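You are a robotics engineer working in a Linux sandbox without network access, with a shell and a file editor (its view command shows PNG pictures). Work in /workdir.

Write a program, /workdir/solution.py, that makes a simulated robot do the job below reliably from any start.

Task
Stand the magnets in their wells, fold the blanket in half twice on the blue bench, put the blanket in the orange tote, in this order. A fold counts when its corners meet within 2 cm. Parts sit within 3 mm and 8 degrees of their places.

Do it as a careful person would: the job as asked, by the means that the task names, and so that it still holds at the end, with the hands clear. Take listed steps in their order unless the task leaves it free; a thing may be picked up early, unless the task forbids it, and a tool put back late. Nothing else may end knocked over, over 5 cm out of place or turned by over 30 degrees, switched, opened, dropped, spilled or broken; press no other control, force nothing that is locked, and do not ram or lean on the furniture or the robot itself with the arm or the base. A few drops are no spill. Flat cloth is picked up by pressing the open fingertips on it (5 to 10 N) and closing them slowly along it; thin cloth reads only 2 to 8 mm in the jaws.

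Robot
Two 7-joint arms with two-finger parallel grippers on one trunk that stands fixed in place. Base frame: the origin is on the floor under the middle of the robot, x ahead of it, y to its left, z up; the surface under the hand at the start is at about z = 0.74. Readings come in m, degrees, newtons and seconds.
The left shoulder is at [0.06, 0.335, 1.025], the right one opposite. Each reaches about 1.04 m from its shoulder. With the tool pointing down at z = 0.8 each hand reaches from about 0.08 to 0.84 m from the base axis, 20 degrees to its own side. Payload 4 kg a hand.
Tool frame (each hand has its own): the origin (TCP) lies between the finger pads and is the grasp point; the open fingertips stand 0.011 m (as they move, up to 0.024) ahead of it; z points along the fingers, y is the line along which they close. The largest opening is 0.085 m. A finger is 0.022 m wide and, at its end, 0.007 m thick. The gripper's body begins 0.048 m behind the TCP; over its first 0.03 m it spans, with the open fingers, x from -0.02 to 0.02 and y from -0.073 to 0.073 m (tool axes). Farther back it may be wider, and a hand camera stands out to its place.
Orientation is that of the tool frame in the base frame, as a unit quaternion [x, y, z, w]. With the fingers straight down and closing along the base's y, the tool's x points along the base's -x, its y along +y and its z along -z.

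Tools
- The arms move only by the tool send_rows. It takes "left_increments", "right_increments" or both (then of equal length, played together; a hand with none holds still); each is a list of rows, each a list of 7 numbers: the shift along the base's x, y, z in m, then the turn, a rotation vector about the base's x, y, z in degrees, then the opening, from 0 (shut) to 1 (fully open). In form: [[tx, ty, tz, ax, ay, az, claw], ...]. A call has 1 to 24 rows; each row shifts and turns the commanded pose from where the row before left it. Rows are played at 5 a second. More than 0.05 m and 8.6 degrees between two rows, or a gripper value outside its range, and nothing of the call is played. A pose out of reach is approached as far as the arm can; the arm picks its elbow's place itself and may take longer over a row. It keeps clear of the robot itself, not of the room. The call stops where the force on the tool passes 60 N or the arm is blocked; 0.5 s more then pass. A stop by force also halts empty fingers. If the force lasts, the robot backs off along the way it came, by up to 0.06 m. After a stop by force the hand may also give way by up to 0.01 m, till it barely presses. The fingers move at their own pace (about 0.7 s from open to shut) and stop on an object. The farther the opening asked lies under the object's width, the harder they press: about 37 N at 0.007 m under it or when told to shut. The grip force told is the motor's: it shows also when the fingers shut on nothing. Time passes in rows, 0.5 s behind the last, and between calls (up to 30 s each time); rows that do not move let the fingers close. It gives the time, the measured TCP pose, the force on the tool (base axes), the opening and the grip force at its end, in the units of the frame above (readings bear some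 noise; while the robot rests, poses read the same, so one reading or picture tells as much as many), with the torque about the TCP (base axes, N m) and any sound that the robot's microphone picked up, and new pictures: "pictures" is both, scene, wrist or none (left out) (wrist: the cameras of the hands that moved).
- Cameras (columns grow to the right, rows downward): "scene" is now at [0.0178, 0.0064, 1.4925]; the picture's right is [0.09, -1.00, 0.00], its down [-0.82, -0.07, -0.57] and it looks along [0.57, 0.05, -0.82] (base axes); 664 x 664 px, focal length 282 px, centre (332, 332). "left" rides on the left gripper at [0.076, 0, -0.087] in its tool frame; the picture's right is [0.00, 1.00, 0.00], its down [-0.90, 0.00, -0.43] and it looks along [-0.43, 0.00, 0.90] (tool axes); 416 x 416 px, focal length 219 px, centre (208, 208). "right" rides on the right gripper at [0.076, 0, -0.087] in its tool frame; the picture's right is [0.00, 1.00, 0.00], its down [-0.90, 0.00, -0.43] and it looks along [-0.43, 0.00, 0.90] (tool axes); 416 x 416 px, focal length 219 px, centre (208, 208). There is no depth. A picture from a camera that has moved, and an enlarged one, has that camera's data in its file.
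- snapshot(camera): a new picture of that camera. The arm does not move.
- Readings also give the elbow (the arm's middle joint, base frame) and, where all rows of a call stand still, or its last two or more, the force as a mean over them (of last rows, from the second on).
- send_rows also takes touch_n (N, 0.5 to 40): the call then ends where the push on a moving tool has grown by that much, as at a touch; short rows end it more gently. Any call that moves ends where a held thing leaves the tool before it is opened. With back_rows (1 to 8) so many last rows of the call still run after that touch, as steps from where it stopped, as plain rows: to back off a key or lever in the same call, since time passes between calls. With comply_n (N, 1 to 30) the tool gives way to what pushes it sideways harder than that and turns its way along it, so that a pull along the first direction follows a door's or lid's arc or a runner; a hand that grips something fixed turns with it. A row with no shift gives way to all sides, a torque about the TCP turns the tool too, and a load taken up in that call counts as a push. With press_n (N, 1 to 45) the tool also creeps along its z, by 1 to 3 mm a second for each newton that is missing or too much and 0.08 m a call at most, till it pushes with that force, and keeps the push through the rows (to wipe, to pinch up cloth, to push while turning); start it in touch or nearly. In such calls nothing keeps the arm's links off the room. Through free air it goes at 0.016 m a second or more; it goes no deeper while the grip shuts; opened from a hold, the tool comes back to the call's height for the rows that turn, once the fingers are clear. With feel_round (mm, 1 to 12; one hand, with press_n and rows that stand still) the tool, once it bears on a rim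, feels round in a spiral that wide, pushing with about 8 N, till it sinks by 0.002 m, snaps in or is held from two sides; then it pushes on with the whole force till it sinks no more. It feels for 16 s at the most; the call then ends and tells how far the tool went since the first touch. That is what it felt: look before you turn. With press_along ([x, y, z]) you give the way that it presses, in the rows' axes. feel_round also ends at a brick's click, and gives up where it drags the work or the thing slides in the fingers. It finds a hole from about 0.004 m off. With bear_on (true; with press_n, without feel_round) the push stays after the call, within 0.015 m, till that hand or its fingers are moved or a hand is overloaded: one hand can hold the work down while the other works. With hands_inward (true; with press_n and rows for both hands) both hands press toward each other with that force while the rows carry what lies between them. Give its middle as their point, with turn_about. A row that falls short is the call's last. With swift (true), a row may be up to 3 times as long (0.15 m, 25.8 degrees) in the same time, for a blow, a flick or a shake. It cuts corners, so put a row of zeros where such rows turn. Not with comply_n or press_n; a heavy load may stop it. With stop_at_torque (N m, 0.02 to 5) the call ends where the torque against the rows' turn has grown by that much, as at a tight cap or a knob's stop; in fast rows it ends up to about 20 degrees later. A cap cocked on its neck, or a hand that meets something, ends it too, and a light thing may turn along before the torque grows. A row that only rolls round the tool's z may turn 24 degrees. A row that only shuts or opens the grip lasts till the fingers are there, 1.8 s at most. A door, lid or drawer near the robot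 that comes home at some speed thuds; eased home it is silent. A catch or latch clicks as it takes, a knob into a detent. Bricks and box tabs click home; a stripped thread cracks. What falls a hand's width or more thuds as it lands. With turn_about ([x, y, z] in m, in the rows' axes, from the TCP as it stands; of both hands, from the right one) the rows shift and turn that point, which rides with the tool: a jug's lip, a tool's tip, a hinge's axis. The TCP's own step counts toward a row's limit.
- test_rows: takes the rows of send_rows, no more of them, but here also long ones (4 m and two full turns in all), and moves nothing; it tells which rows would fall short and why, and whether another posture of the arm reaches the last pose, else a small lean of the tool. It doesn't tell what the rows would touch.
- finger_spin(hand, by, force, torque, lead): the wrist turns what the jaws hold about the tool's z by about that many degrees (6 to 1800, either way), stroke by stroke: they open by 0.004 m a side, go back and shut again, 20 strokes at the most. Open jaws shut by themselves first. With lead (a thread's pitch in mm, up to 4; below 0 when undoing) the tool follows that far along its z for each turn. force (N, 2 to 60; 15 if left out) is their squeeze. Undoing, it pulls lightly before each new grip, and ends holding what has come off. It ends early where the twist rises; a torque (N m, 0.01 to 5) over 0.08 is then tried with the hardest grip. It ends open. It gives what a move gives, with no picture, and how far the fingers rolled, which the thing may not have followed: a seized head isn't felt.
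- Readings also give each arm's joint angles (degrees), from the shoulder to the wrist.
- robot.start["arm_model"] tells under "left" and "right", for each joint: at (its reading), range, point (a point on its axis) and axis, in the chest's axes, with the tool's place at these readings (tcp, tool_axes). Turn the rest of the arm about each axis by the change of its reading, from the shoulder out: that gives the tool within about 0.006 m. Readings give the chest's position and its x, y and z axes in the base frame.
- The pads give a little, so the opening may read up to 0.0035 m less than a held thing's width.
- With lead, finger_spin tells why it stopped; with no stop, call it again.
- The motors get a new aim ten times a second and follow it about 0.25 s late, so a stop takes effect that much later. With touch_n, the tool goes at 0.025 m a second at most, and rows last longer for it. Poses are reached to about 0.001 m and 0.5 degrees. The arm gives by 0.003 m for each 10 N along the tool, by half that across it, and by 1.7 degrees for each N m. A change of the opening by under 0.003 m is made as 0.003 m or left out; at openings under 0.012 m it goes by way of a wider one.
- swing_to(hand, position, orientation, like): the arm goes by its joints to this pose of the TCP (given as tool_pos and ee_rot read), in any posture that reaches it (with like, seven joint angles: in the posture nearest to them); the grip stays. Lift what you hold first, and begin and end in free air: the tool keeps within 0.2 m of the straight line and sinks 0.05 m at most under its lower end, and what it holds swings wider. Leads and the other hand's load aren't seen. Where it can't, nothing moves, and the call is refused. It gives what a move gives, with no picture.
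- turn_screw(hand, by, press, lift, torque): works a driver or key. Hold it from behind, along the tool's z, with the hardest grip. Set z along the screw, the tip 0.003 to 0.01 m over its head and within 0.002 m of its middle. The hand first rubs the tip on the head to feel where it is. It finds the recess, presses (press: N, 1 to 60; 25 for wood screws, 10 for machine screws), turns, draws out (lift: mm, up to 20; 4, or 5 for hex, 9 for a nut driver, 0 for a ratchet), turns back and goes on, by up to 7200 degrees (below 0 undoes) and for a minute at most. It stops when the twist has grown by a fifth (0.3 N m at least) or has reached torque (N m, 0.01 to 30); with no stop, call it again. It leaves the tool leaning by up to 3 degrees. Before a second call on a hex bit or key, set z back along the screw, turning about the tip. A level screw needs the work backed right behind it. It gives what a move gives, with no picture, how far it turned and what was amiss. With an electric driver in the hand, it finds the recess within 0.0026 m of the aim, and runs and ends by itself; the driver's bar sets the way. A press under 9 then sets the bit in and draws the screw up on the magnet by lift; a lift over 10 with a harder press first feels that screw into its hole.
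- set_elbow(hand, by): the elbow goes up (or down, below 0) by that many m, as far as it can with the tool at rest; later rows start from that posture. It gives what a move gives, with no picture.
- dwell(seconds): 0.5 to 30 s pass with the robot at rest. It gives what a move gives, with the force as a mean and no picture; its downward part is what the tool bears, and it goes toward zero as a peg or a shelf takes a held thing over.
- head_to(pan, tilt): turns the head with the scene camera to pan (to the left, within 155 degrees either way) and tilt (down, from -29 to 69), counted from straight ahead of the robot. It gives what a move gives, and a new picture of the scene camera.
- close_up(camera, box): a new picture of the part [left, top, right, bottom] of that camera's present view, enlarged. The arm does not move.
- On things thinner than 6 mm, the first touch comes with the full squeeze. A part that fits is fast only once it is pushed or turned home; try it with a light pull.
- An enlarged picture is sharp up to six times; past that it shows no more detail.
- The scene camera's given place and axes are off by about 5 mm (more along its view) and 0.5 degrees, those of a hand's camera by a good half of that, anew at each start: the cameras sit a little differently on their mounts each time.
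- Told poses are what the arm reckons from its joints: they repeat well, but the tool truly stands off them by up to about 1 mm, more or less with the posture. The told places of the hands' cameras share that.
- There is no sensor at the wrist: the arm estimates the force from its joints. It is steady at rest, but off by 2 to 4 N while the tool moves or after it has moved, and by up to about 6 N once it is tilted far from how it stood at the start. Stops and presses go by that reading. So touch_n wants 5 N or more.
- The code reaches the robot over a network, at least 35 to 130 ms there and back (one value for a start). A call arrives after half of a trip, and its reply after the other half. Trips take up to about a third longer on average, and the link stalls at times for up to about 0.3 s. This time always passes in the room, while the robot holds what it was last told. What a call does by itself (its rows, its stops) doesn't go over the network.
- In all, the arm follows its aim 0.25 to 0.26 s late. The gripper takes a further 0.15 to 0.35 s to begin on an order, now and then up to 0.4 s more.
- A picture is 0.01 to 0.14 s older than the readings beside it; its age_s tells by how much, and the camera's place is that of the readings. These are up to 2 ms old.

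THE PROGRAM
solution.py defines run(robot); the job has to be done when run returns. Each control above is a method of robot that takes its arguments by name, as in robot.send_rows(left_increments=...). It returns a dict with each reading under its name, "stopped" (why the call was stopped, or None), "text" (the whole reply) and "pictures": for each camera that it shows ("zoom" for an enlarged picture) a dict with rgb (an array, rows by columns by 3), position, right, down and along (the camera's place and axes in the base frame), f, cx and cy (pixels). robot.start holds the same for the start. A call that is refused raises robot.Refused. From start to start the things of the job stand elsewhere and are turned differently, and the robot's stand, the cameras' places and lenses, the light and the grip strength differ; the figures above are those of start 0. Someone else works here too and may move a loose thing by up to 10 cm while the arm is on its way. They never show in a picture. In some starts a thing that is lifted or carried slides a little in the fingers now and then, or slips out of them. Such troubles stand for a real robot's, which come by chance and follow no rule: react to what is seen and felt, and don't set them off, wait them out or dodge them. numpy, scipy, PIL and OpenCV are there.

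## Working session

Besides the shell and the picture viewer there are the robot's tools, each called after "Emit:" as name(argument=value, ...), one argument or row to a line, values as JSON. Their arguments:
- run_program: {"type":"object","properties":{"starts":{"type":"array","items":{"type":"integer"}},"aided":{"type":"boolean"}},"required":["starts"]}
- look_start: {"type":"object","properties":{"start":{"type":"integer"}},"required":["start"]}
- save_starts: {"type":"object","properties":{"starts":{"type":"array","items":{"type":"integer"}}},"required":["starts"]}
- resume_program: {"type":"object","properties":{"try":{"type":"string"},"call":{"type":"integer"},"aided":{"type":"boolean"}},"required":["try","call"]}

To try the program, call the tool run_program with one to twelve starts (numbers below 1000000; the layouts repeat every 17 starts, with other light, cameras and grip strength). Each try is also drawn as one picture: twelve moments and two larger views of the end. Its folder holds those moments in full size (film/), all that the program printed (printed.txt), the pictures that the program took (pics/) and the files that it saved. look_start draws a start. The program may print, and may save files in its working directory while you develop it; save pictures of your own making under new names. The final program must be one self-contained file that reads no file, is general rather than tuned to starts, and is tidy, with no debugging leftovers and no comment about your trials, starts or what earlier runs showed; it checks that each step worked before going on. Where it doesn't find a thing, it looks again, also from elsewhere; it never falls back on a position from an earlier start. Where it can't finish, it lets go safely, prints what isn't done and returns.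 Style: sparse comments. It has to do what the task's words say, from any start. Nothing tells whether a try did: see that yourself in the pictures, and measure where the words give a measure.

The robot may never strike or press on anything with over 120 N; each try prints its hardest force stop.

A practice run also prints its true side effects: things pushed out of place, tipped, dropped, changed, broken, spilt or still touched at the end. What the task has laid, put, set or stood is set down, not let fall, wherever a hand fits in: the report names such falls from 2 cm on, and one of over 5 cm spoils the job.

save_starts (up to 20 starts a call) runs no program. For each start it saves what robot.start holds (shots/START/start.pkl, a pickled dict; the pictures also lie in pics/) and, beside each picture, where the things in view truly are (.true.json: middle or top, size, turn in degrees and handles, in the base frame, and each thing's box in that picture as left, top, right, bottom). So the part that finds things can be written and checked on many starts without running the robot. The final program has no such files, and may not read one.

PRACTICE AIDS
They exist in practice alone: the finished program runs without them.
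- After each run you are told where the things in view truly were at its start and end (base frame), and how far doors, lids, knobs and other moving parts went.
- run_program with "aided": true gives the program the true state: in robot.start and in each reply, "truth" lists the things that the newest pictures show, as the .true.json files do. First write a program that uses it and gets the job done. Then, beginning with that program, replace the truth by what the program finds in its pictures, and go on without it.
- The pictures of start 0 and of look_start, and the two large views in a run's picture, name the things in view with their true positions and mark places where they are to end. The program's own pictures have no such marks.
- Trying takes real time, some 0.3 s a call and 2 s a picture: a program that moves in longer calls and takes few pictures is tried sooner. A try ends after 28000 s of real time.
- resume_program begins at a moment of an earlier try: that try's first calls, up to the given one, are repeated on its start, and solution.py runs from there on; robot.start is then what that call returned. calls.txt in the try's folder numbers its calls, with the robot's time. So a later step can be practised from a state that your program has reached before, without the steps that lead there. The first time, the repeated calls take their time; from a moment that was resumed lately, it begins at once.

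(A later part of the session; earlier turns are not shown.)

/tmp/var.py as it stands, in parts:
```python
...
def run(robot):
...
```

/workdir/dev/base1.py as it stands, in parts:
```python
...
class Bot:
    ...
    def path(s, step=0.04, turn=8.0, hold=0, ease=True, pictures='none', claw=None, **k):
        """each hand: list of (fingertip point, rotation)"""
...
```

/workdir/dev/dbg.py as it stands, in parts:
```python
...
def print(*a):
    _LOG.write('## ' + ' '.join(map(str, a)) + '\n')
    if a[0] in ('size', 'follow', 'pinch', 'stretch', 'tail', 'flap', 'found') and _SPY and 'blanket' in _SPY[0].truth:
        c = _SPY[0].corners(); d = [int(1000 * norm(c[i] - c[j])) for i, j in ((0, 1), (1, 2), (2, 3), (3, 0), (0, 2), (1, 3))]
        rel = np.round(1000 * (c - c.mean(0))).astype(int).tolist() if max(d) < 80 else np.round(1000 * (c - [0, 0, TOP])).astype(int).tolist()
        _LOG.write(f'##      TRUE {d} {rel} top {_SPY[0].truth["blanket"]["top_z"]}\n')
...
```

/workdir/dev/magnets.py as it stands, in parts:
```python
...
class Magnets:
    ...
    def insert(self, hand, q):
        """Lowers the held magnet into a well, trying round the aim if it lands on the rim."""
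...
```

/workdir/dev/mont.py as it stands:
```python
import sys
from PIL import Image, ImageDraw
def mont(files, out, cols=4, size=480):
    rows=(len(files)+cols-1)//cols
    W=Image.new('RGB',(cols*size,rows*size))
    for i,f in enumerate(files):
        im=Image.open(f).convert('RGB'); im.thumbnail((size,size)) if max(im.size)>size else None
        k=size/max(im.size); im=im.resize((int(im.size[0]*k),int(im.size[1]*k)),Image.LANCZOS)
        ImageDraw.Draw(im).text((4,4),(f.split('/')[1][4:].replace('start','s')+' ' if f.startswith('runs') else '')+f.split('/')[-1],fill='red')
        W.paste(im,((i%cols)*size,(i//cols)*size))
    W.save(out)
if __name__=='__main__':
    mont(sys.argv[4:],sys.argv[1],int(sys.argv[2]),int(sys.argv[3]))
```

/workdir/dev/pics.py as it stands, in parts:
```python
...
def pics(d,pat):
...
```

```bash
cd /workdir; cat dev/pics.py; python3 - <<'E'
import sys; sys.path.insert(0,'dev')
from pics import pics
fs=pics('runs/090_start90','survey')
print(fs)
E
ls runs/090_start90/pics | tail -22
```

```text
"""usage: pics.py RUN pattern -> picture files taken by calls whose log line matches"""
import re,sys,glob
def pics(d,pat):
    files=sorted(glob.glob(d+'/pics/*.png')); nums=sorted({int(f.split('/')[-1][:3]) for f in files})[1:]
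    out=[];k=0
    for l in open(d+'/log.txt'):
        m=re.match(r'\[(\d+)\] (\w+) (\S+) t=\S+ real=\d+ ([a-z+]+)',l)
        if m:
            if re.search(pat,l): out+=[f for f in files if int(f.split('/')[-1][:3])==nums[k]]
            k+=1
    return out
if __name__=='__main__':
    for d in sorted(glob.glob('runs/%s_start*'%sys.argv[1]),key=lambda d:int(d.split('start')[1])): print(*pics(d,sys.argv[2]))
['runs/090_start90/pics/008_right.png', 'runs/090_start90/pics/009_zoom.png', 'runs/090_start90/pics/026_right.png', 'runs/090_start90/pics/028_zoom.png', 'runs/090_start90/pics/043_right.png', 'runs/090_start90/pics/045_zoom.png', 'runs/090_start90/pics/060_right.png', 'runs/090_start90/pics/062_zoom.png', 'runs/090_start90/pics/077_right.png', 'runs/090_start90/pics/078_zoom.png', 'runs/090_start90/pics/093_right.png', 'runs/090_start90/pics/095_right.png', 'runs/090_start90/pics/096_right.png', 'runs/090_start90/pics/097_zoom.png', 'runs/090_start90/pics/098_right.png']
064_right.json
064_right.png
065_right.json
065_right.png
077_right.json
077_right.png
078_zoom.json
078_zoom.png
081_right.json
081_right.png
082_right.json
082_right.png
093_right.json
093_right.png
095_right.json
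095_right.png
096_right.json
096_right.png
097_zoom.json
097_zoom.png
098_right.json
098_right.png
```

```bash
cd /workdir; P=runs/090_start90/pics; python3 dev/mont.py v/a.png 3 416 $P/077_right.png $P/093_right.png $P/095_right.png $P/096_right.png $P/097_zoom.png $P/098_right.png
```

```text
(no output)
```

View /workdir/v/a.png

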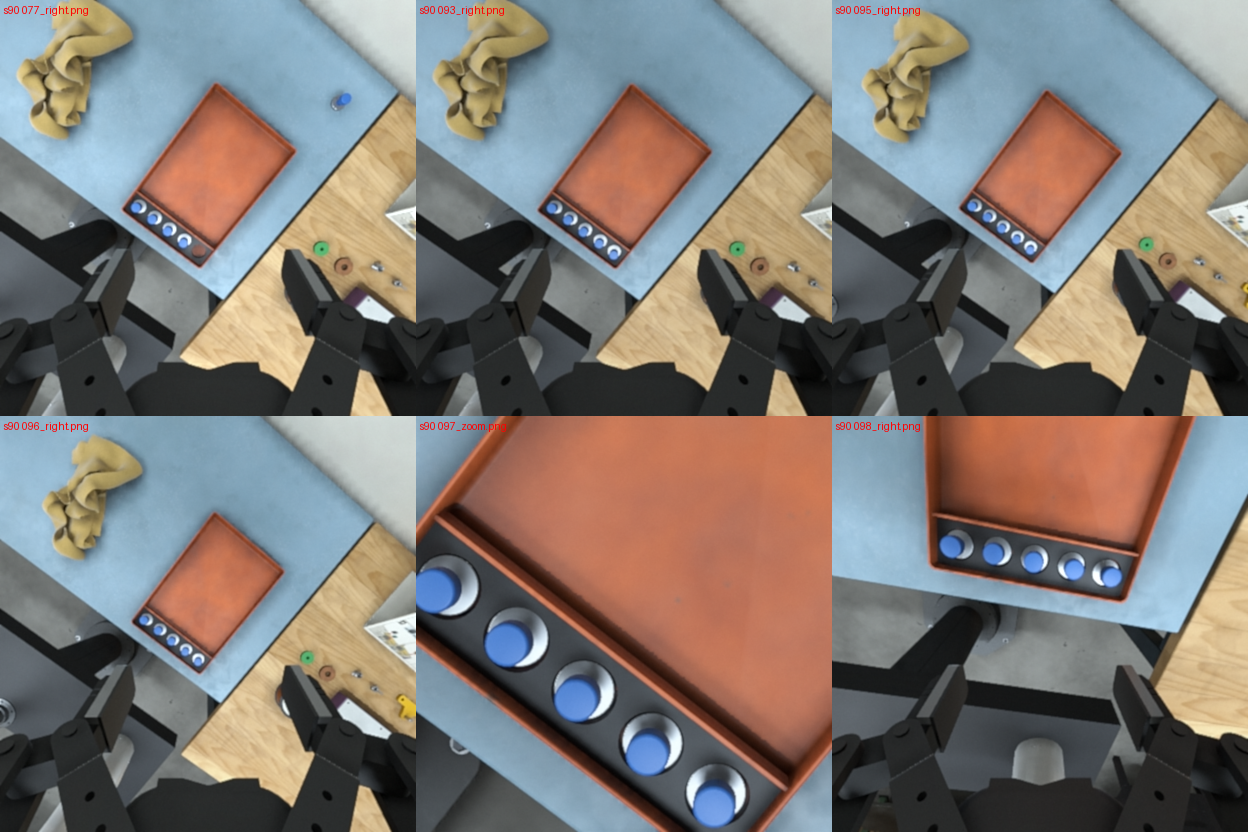

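```bash
cd /workdir; python3 - <<'E'
import sys,subprocess; sys.path.insert(0,'dev')
from pics import pics
fs=[]
for s in (86,87,88,91,92,100):
    f=pics('runs/090_start%d'%s,'through<turn_over')
    print(s,f)
    fs+=f[-4:]
subprocess.run(['python3','dev/mont.py','v/a.png','4','330']+fs)
E
```

```text
86 ['runs/090_start86/pics/265_left.png', 'runs/090_start86/pics/265_right.png', 'runs/090_start86/pics/266_left.png', 'runs/090_start86/pics/266_right.png']
87 ['runs/090_start87/pics/205_left.png', 'runs/090_start87/pics/205_right.png', 'runs/090_start87/pics/206_left.png', 'runs/090_start87/pics/206_right.png']
88 ['runs/090_start88/pics/259_left.png', 'runs/090_start88/pics/259_right.png', 'runs/090_start88/pics/260_left.png', 'runs/090_start88/pics/260_right.png']
91 ['runs/090_start91/pics/235_left.png', 'runs/090_start91/pics/235_right.png', 'runs/090_start91/pics/236_left.png', 'runs/090_start91/pics/236_right.png']
92 ['runs/090_start92/pics/245_left.png', 'runs/090_start92/pics/245_right.png', 'runs/090_start92/pics/246_left.png', 'runs/090_start92/pics/246_right.png']
100 ['runs/090_start100/pics/195_left.png', 'runs/090_start100/pics/195_right.png', 'runs/090_start100/pics/196_left.png', 'runs/090_start100/pics/196_right.png']
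```

View /workdir/v/a.png

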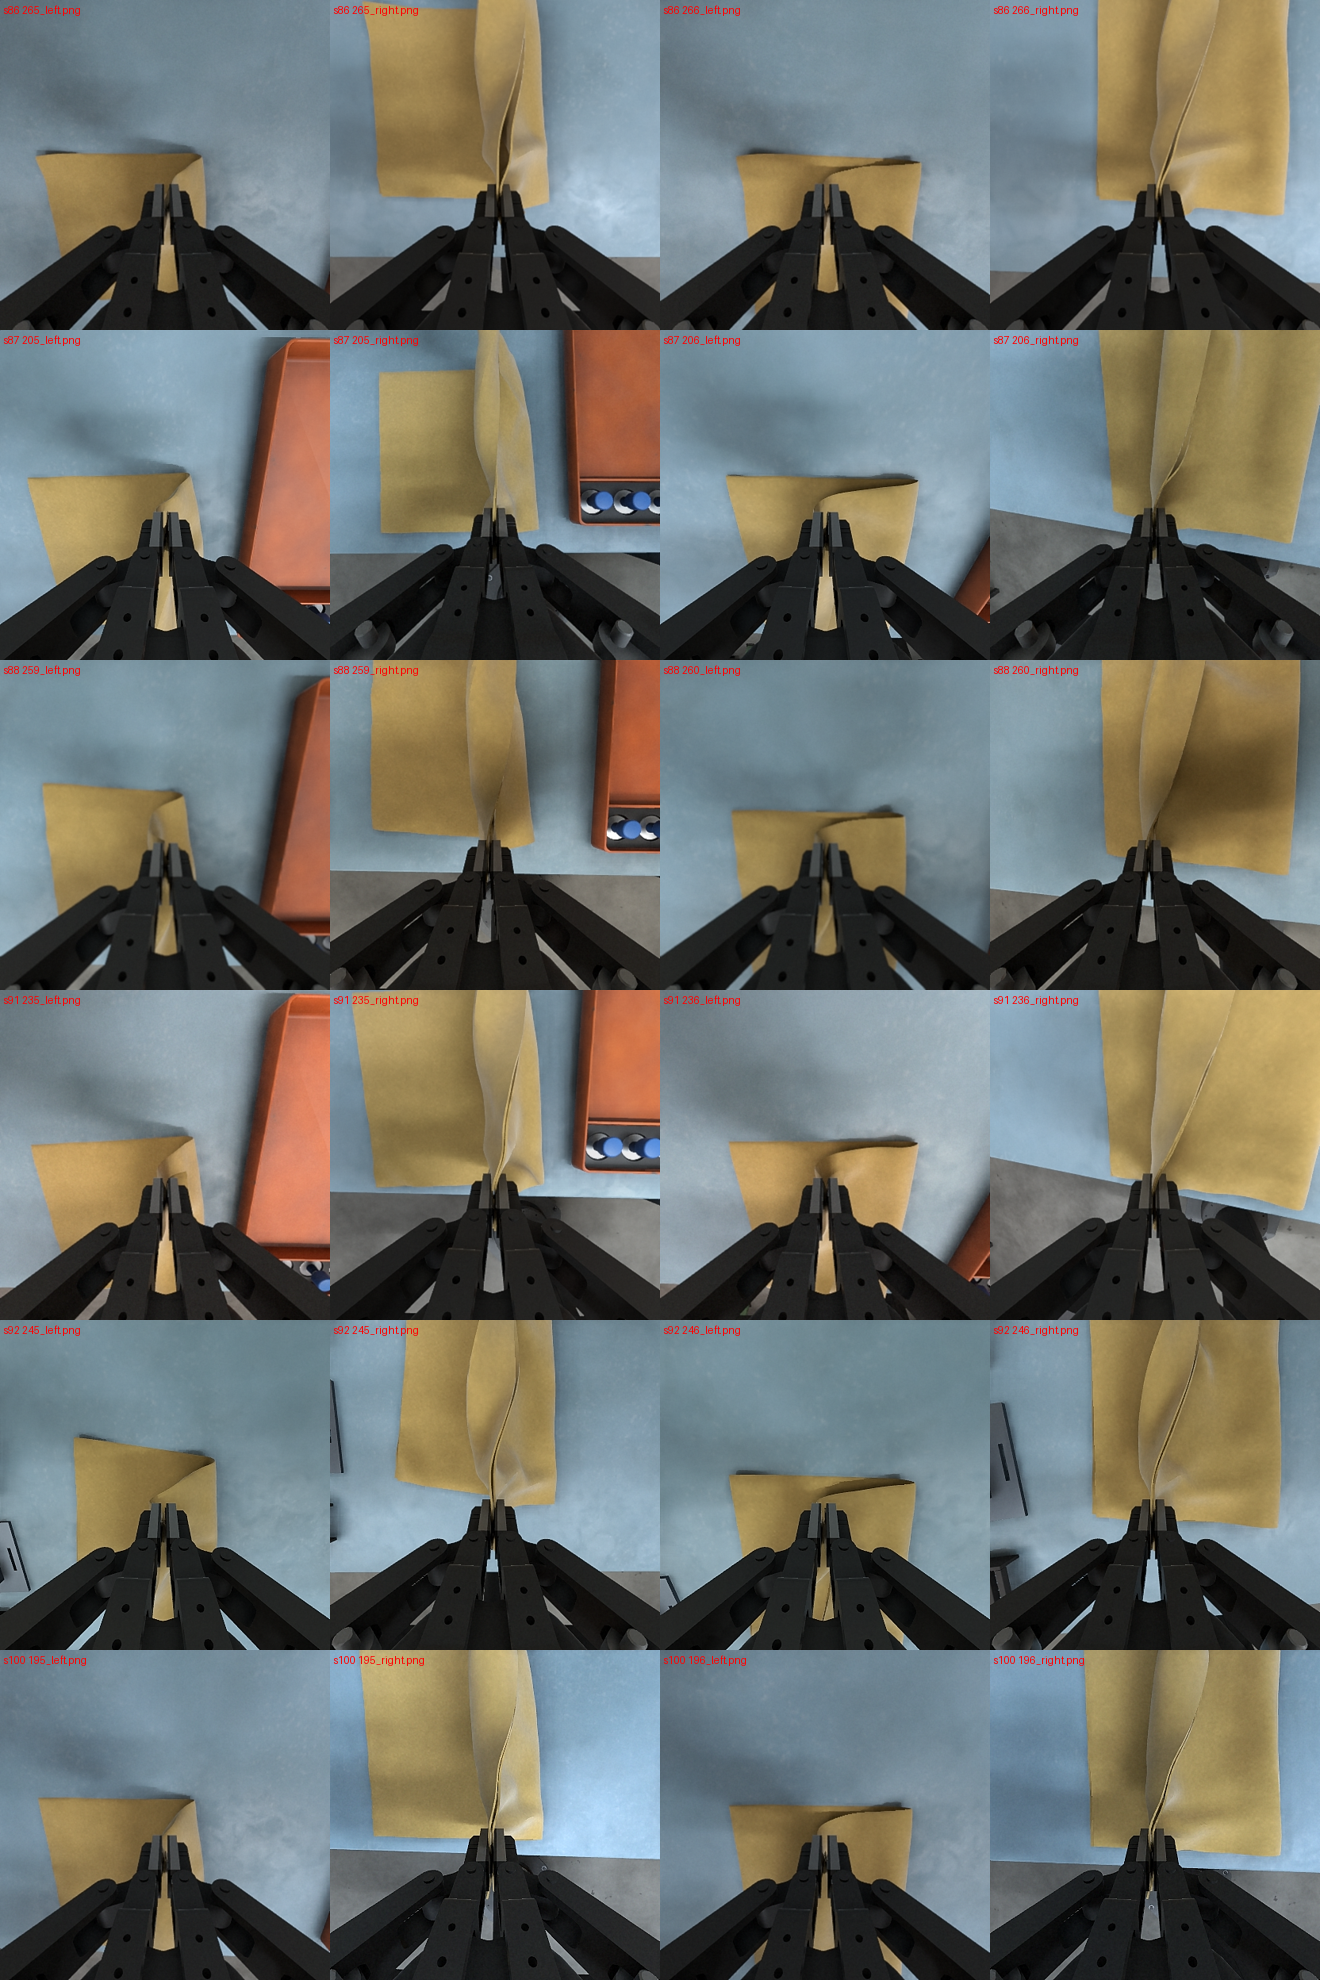

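```bash
cd /workdir; python3 - <<'E'
import sys,subprocess; sys.path.insert(0,'dev')
from pics import pics
fs=[]
for s in (86,87,88,91,92,100):
    f=pics('runs/090_start%d'%s,'check_packet|measure<')
    print(s,f)
E
cat dev/t30.py; grep -n "close_up\|check_packet" runs/090_start87/log.txt | cut -c1-120
```

```text
86 ['runs/090_start86/pics/276_zoom.png', 'runs/090_start86/pics/277_zoom.png']
87 ['runs/090_start87/pics/216_zoom.png', 'runs/090_start87/pics/217_zoom.png', 'runs/090_start87/pics/235_zoom.png', 'runs/090_start87/pics/236_zoom.png']
88 ['runs/090_start88/pics/273_zoom.png', 'runs/090_start88/pics/274_zoom.png']
91 ['runs/090_start91/pics/246_zoom.png', 'runs/090_start91/pics/247_zoom.png', 'runs/090_start91/pics/265_zoom.png', 'runs/090_start91/pics/266_zoom.png']
92 ['runs/090_start92/pics/256_zoom.png', 'runs/090_start92/pics/257_zoom.png']
100 ['runs/090_start100/pics/206_zoom.png', 'runs/090_start100/pics/207_zoom.png', 'runs/090_start100/pics/226_zoom.png', 'runs/090_start100/pics/227_zoom.png']

_run = run
_measure = Blanket.measure
def _m(self, f, length, width, z=TOP + 0.002):
    self.whereabouts = f.box(length + 0.08, width + 0.08)
    _inspect = self.inspect
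    def insp(points, z=TOP + 0.002):
        o = _inspect(points, z)
        if width < 0.2:
            for a in (-1, 1):
                self.arms.enlarge(o.view, Frame(f(a * length / 2), f.az).box(0.05, width + 0.04))
        return o
    self.inspect = insp
    try:
        return _measure(self, f, length, width, z)
    finally:
        del self.inspect
Blanket.measure = _m
def run(robot):
    robot = Spy(robot); robot.cap = KKK
    try:
        _run(robot)
    except Exception:
        print(_tb.format_exc())
        robot.cap = 1e9
        robot.snapshot(camera='scene')
10:[7] close_up enlarge<survey<stand t=None real=25 zoom
34:[21] close_up enlarge<survey<stand t=None real=64 zoom
56:[34] close_up enlarge<survey<stand t=None real=97 zoom
78:[47] close_up enlarge<survey<stand t=None real=131 zoom
100:[60] close_up enlarge<survey<stand t=None real=159 zoom
126:[76] close_up enlarge<survey<stand t=None real=197 zoom
430:[177] close_up enlarge<insp<measure<_m<check_packet t=None real=1288 zoom
432:[178] close_up enlarge<insp<measure<_m<check_packet t=None real=1289 zoom
475:[194] close_up enlarge<insp<measure<_m<check_packet t=None real=1461 zoom
477:[195] close_up enlarge<insp<measure<_m<check_packet t=None real=1461 zoom
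484:[197] close_up enlarge<survey<check t=None real=1465 zoom
```

```bash
cd /workdir; R=runs/090_start; python3 dev/mont.py v/a.png 4 380 ${R}86/pics/27{6,7}_zoom.png ${R}87/pics/21{6,7}_zoom.png ${R}88/pics/27{3,4}_zoom.png ${R}91/pics/24{6,7}_zoom.png ${R}92/pics/25{6,7}_zoom.png ${R}100/pics/20{6,7}_zoom.png ${R}87/pics/23{5,6}_zoom.png ${R}100/pics/22{6,7}_zoom.png
```

```text
(no output)
```

View /workdir/v/a.png

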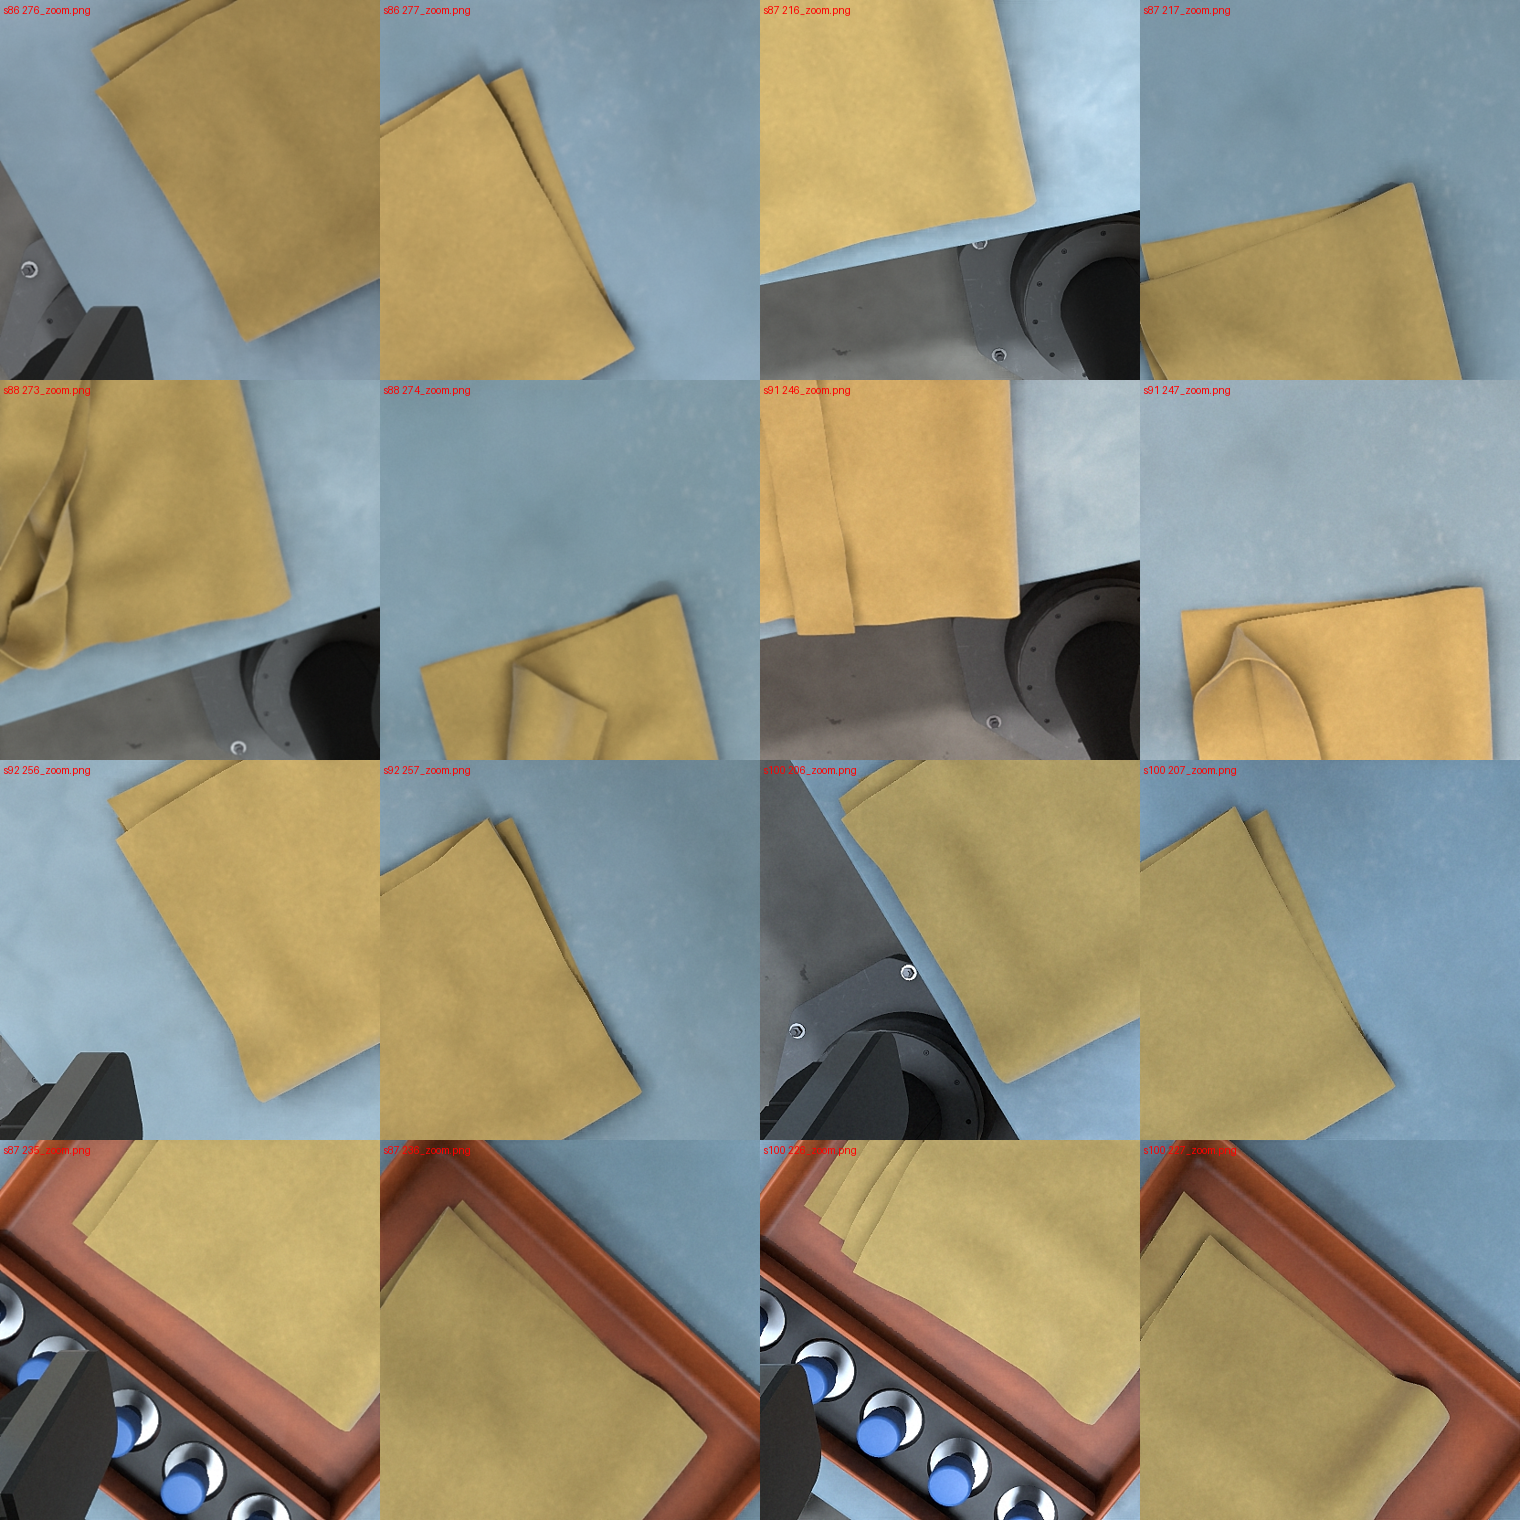

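```bash
cd /workdir; python3 - <<'E'
import sys,subprocess; sys.path.insert(0,'dev')
from pics import pics
fs=[]
for s in (86,87,91,92,100):
    f=pics('runs/090_start%d'%s,r'send_rows (take_packet<|put_away<)')
    print(s,f)
    fs+=f[-2:]
subprocess.run(['python3','dev/mont.py','v/a.png','4','380']+fs)
E
for s in 86 87 100; do grep -A60 "STAGE quarter" runs/090_start$s/log.txt | grep -v "TRUE\|room" | cut -c1-210 | grep -A14 "pinch.*\[" | tail -22; echo; done
```

```text
86 ['runs/090_start86/pics/286_right.png', 'runs/090_start86/pics/291_right.png']
87 ['runs/090_start87/pics/226_right.png', 'runs/090_start87/pics/230_right.png']
91 ['runs/090_start91/pics/255_right.png', 'runs/090_start91/pics/261_right.png']
92 ['runs/090_start92/pics/265_right.png', 'runs/090_start92/pics/271_right.png']
100 ['runs/090_start100/pics/216_right.png', 'runs/090_start100/pics/222_right.png']
## lifted [(0.0039, 25.0)]
[241] send_rows take_packet<put_away<fold_and_store t=540.5 real=1468  | l [0.5931 0.1578 0.8096] F[2.0, -0.7, -1.5] gap 0.0039 g24.7 q[ -2  38 -19 108   7  14 -19] | r [0.495  0.0507 0.8769] F[1.1, 0.2, -0.7] 
     c [[0.391, 0.259, 0.746], [0.404, 0.262, 0.742], [0.408, 0.265, 0.741], [0.388, 0.236, 0.755]] open 0.22 top 0.823
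[242] send_rows take_packet<put_away<fold_and_store t=543.7 real=1483 right | r [0.4968 0.1716 0.7701] F[1.9, -1.9, -0.7] gap 0.0605 g0.1 q[ -5  83 -72 104 -53 -28  68]
     c [[0.391, 0.264, 0.746], [0.404, 0.266, 0.742], [0.408, 0.269, 0.741], [0.387, 0.242, 0.755]] open 0.21 top 0.825
[243] send_rows take_packet<put_away<fold_and_store t=546.1 real=1495  | l [0.6087 0.1458 0.7903] F[-0.4, -1.3, 0.3] gap 0.0039 g25.2 q[ -2  43 -21 100   7  21 -18] | r [0.5032 0.147  0.7682] F[1.8, 0.1, -2.1] 
     c [[0.395, 0.257, 0.747], [0.404, 0.262, 0.742], [0.408, 0.265, 0.741], [0.392, 0.232, 0.754]] open 0.22 top 0.809
## pinch 0.0039 0.0039 [0.5032 0.147  0.7682]
[244] send_rows grip<take_packet<put_away<fold_and_store t=547.5 real=1502  | l [0.6086 0.1458 0.7901] F[1.8, -1.2, -0.5] gap 0.0596 g0.1 q[ -2  43 -21  99   7  22 -18]
     c [[0.395, 0.257, 0.746], [0.404, 0.262, 0.742], [0.408, 0.265, 0.741], [0.392, 0.233, 0.755]] open 0.24 top 0.801
[245] send_rows take_packet<put_away<fold_and_store t=551.0 real=1516  | l [0.5268 0.515  1.0597] F[2.5, -2.2, 0.5] gap 0.0596 g0.0 q[-31   8 -10  96   2  50  -1]
[246] send_rows put_away<fold_and_store t=556.4 real=1546  | r [ 0.5466 -0.2544  0.801 ] F[0.8, 0.1, -2.0] gap 0.0039 g3.2 q[ -60   88  -89  104 -119  -52  142]
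     c [[0.433, -0.179, 0.752], [0.439, -0.158, 0.752], [0.441, -0.156, 0.752], [0.433, -0.203, 0.759]] open 0.21 top 0.839
[247] send_rows put_away<fold_and_store t=557.8 real=1555 right | r [ 0.5465 -0.293   0.7653] F[2.1, 0.0, 0.3] gap 0.0039 g3.0 q[ -61   88  -86  102 -116  -54  144]
     c [[0.434, -0.188, 0.749], [0.44, -0.167, 0.746], [0.444, -0.164, 0.745], [0.432, -0.211, 0.758]] open 0.25 top 0.806
## follow [0.0596, 0.0039]
[248] send_rows put_away<fold_and_store t=559.2 real=1561  | r [ 0.5469 -0.301   0.7707] F[1.0, -0.4, -0.2] gap 0.0403 g0.0 q[ -60   85  -85  103 -115  -54  142]
     c [[0.434, -0.19, 0.749], [0.44, -0.17, 0.746], [0.443, -0.167, 0.745], [0.432, -0.214, 0.758]] open 0.26 top 0.79
[249] send_rows put_away<fold_and_store t=561.9 real=1567  | r [ 0.5479 -0.3537  0.8634] F[1.0, -0.7, -0.9] gap 0.0403 g0.1 q[ -53   63  -87  101 -116  -68  134]
     c [[0.434, -0.19, 0.75], [0.44, -0.17, 0.746], [0.444, -0.167, 0.745], [0.432, -0.214, 0.758]] open 0.27 top 0.771
## Traceback (most recent call last):
  File "solution.py", line 2031, in run

## lifted [(0.0072, 12.5)]
[185] send_rows take_packet<put_away<fold_and_store t=449.7 real=1345  | l [0.6329 0.2561 0.8104] F[0.5, -2.9, -1.1] gap 0.0067 g11.2 q[-21  43 -33 103  29  19 -31] | r [0.543  0.1435 0.8776] F[0.5, 3.6, 1.4] g
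     c [[0.438, 0.345, 0.741], [0.423, 0.335, 0.756], [0.426, 0.345, 0.752], [0.437, 0.346, 0.743]] open 0.21 top 0.83
[186] send_rows take_packet<put_away<fold_and_store t=453.0 real=1361 right | r [0.5367 0.2627 0.7698] F[0.4, 3.1, 0.0] gap 0.06 g0.1 q[ 26  63 -22  83 -90  17  72]
     c [[0.438, 0.346, 0.741], [0.423, 0.335, 0.756], [0.426, 0.345, 0.751], [0.437, 0.346, 0.743]] open 0.21 top 0.83
[187] send_rows take_packet<put_away<fold_and_store t=455.3 real=1378  | l [0.6486 0.2442 0.7892] F[-3.8, -2.9, -0.2] gap 0.0067 g11.4 q[-21  49 -36  93  27  30 -27] | r [0.5414 0.2395 0.7678] F[2.9, 3.9, -0.6]
     c [[0.439, 0.343, 0.741], [0.426, 0.335, 0.751], [0.428, 0.345, 0.748], [0.438, 0.343, 0.743]] open 0.22 top 0.808
## pinch 0.0067 0.004 [0.5414 0.2395 0.7678]
[188] send_rows grip<take_packet<put_away<fold_and_store t=457.1 real=1388  | l [0.6494 0.2446 0.7896] F[-0.9, -1.9, -0.8] gap 0.0605 g0.0 q[-21  49 -36  93  27  29 -27]
     c [[0.438, 0.343, 0.741], [0.425, 0.335, 0.751], [0.428, 0.345, 0.748], [0.438, 0.344, 0.743]] open 0.24 top 0.802
[189] send_rows take_packet<put_away<fold_and_store t=461.0 real=1407  | l [0.4371 0.664  1.0601] F[-1.3, -2.0, 0.6] gap 0.0605 g0.0 q[-73  11 -38  95  10  51  -8]
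[190] send_rows put_away<fold_and_store t=466.4 real=1442 right | r [ 0.6467 -0.0904  0.766 ] F[0.7, 3.6, 0.1] gap 0.004 g10.6 q[  2  54  -3  89 -60  40  42]
     c [[0.542, 0.019, 0.745], [0.532, 0.01, 0.75], [0.535, 0.021, 0.749], [0.542, 0.02, 0.747]] open 0.23 top 0.805
## follow [0.0605, 0.004]
[191] send_rows put_away<fold_and_store t=467.7 real=1448  | r [ 0.6463 -0.0978  0.7702] F[-0.7, 1.7, -0.4] gap 0.04 g0.0 q[  4  52  -1  89 -58  39  39]
     c [[0.542, 0.019, 0.745], [0.532, 0.011, 0.751], [0.535, 0.021, 0.75], [0.542, 0.02, 0.747]] open 0.24 top 0.793
[192] send_rows put_away<fold_and_store t=471.2 real=1457  | r [ 0.6443 -0.1489  0.8632] F[-0.5, 1.0, -1.2] gap 0.04 g0.0 q[ 26  41  23  82 -30  52   6]
     c [[0.543, 0.02, 0.745], [0.532, 0.011, 0.751], [0.536, 0.022, 0.75], [0.542, 0.021, 0.747]] open 0.26 top 0.764
[193] send_rows reach<view_at<overlook<inspect<insp t=473.6 real=1460 right+left | l [0.4375 0.6635 1.0602] F[0.0, -2.1, 0.1] gap 0.0851 g0.0 q[-73  11 -38  95  10  51  -8] | r [ 0.6152 -0.0888  0.9648] F[0.1, 
[194] close_up enlarge<insp<measure<_m<check_packet t=None real=1461 zoom
     > 3.47 times; it has an f, cx and cy of its own
[195] close_up enlarge<insp<measure<_m<check_packet t=None real=1461 zoom

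## lifted [(0.0068, 11.2)]
[176] send_rows take_packet<put_away<fold_and_store t=419.5 real=1245  | l [0.631  0.1577 0.8098] F[0.4, -1.2, 0.7] gap 0.0068 g10.6 q[ -6  42 -26 100  22  19 -31] | r [0.5339 0.0504 0.8771] F[1.7, 1.4, 0.2] ga
     c [[0.435, 0.262, 0.741], [0.419, 0.243, 0.746], [0.423, 0.256, 0.745], [0.435, 0.257, 0.743]] open 0.22 top 0.829
[177] send_rows take_packet<put_away<fold_and_store t=422.7 real=1263 right | r [0.5351 0.1707 0.7701] F[0.6, 0.7, -0.3] gap 0.0604 g0.0 q[  31   55    0   99 -111   36   86]
     c [[0.435, 0.265, 0.741], [0.419, 0.248, 0.746], [0.423, 0.26, 0.745], [0.435, 0.26, 0.743]] open 0.21 top 0.829
[178] send_rows take_packet<put_away<fold_and_store t=425.1 real=1280  | l [0.6473 0.1458 0.7902] F[-2.0, -0.5, 1.7] gap 0.0068 g11.0 q[ -6  48 -28  91  20  28 -29] | r [0.5411 0.1476 0.7679] F[4.1, 1.4, 1.1] g
     c [[0.439, 0.264, 0.741], [0.424, 0.24, 0.746], [0.427, 0.255, 0.745], [0.438, 0.259, 0.743]] open 0.21 top 0.809
## pinch 0.0068 0.0044 [0.5411 0.1476 0.7679]
[179] send_rows grip<take_packet<put_away<fold_and_store t=426.7 real=1290  | l [0.6481 0.146  0.79  ] F[-1.5, -0.5, 1.6] gap 0.0604 g0.0 q[ -6  48 -28  91  20  28 -28]
     c [[0.438, 0.264, 0.741], [0.423, 0.24, 0.746], [0.427, 0.255, 0.745], [0.438, 0.259, 0.743]] open 0.23 top 0.8
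[180] send_rows take_packet<put_away<fold_and_store t=430.5 real=1310  | l [0.5129 0.5459 1.0607] F[-0.7, 0.1, -0.4] gap 0.0604 g0.0 q[-50  10 -28  96   7  51  -6]
[181] send_rows put_away<fold_and_store t=435.9 real=1341  | r [ 0.647  -0.2355  0.8092] F[1.6, 0.4, -0.4] gap 0.0044 g2.2 q[ -8  53  11  86 -64  64  52]
     c [[0.535, -0.125, 0.752], [0.528, -0.159, 0.778], [0.532, -0.146, 0.781], [0.534, -0.131, 0.769]] open 0.22 top 0.843
[182] send_rows put_away<fold_and_store t=437.5 real=1352 right | r [ 0.6469 -0.2917  0.7657] F[1.1, 0.9, 1.0] gap 0.0044 g3.3 q[ -9  56  14  84 -61  62  55]
     c [[0.535, -0.159, 0.745], [0.526, -0.202, 0.75], [0.529, -0.19, 0.748], [0.534, -0.171, 0.747]] open 0.24 top 0.803
## follow [0.0604, 0.0044]
[183] send_rows put_away<fold_and_store t=438.8 real=1359  | r [ 0.6482 -0.2984  0.771 ] F[0.8, 1.2, -0.6] gap 0.0404 g0.0 q[ -8  54  16  84 -60  61  54]
     c [[0.535, -0.162, 0.745], [0.525, -0.205, 0.75], [0.529, -0.192, 0.748], [0.534, -0.174, 0.747]] open 0.26 top 0.791
[184] send_rows put_away<fold_and_store t=441.6 real=1368  | r [ 0.6467 -0.3499  0.8634] F[0.9, 0.7, -0.8] gap 0.0404 g0.0 q[ 10  42  32  83 -39  58  33]
     c [[0.536, -0.16, 0.745], [0.525, -0.201, 0.75], [0.53, -0.19, 0.748], [0.534, -0.172, 0.747]] open 0.27 top 0.772
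[185] send_rows reach<view_at<overlook<inspect<insp t=444.0 real=1372 right+left | l [0.5135 0.5465 1.0596] F[-0.4, 0.6, 0.1] gap 0.0853 g0.1 q[-50  10 -28  96   7  51  -5] | r [ 0.6149 -0.287   0.9987] F[0.5, 
[186] close_up enlarge<insp<measure<_m<check_packet t=None real=1373 zoom
```

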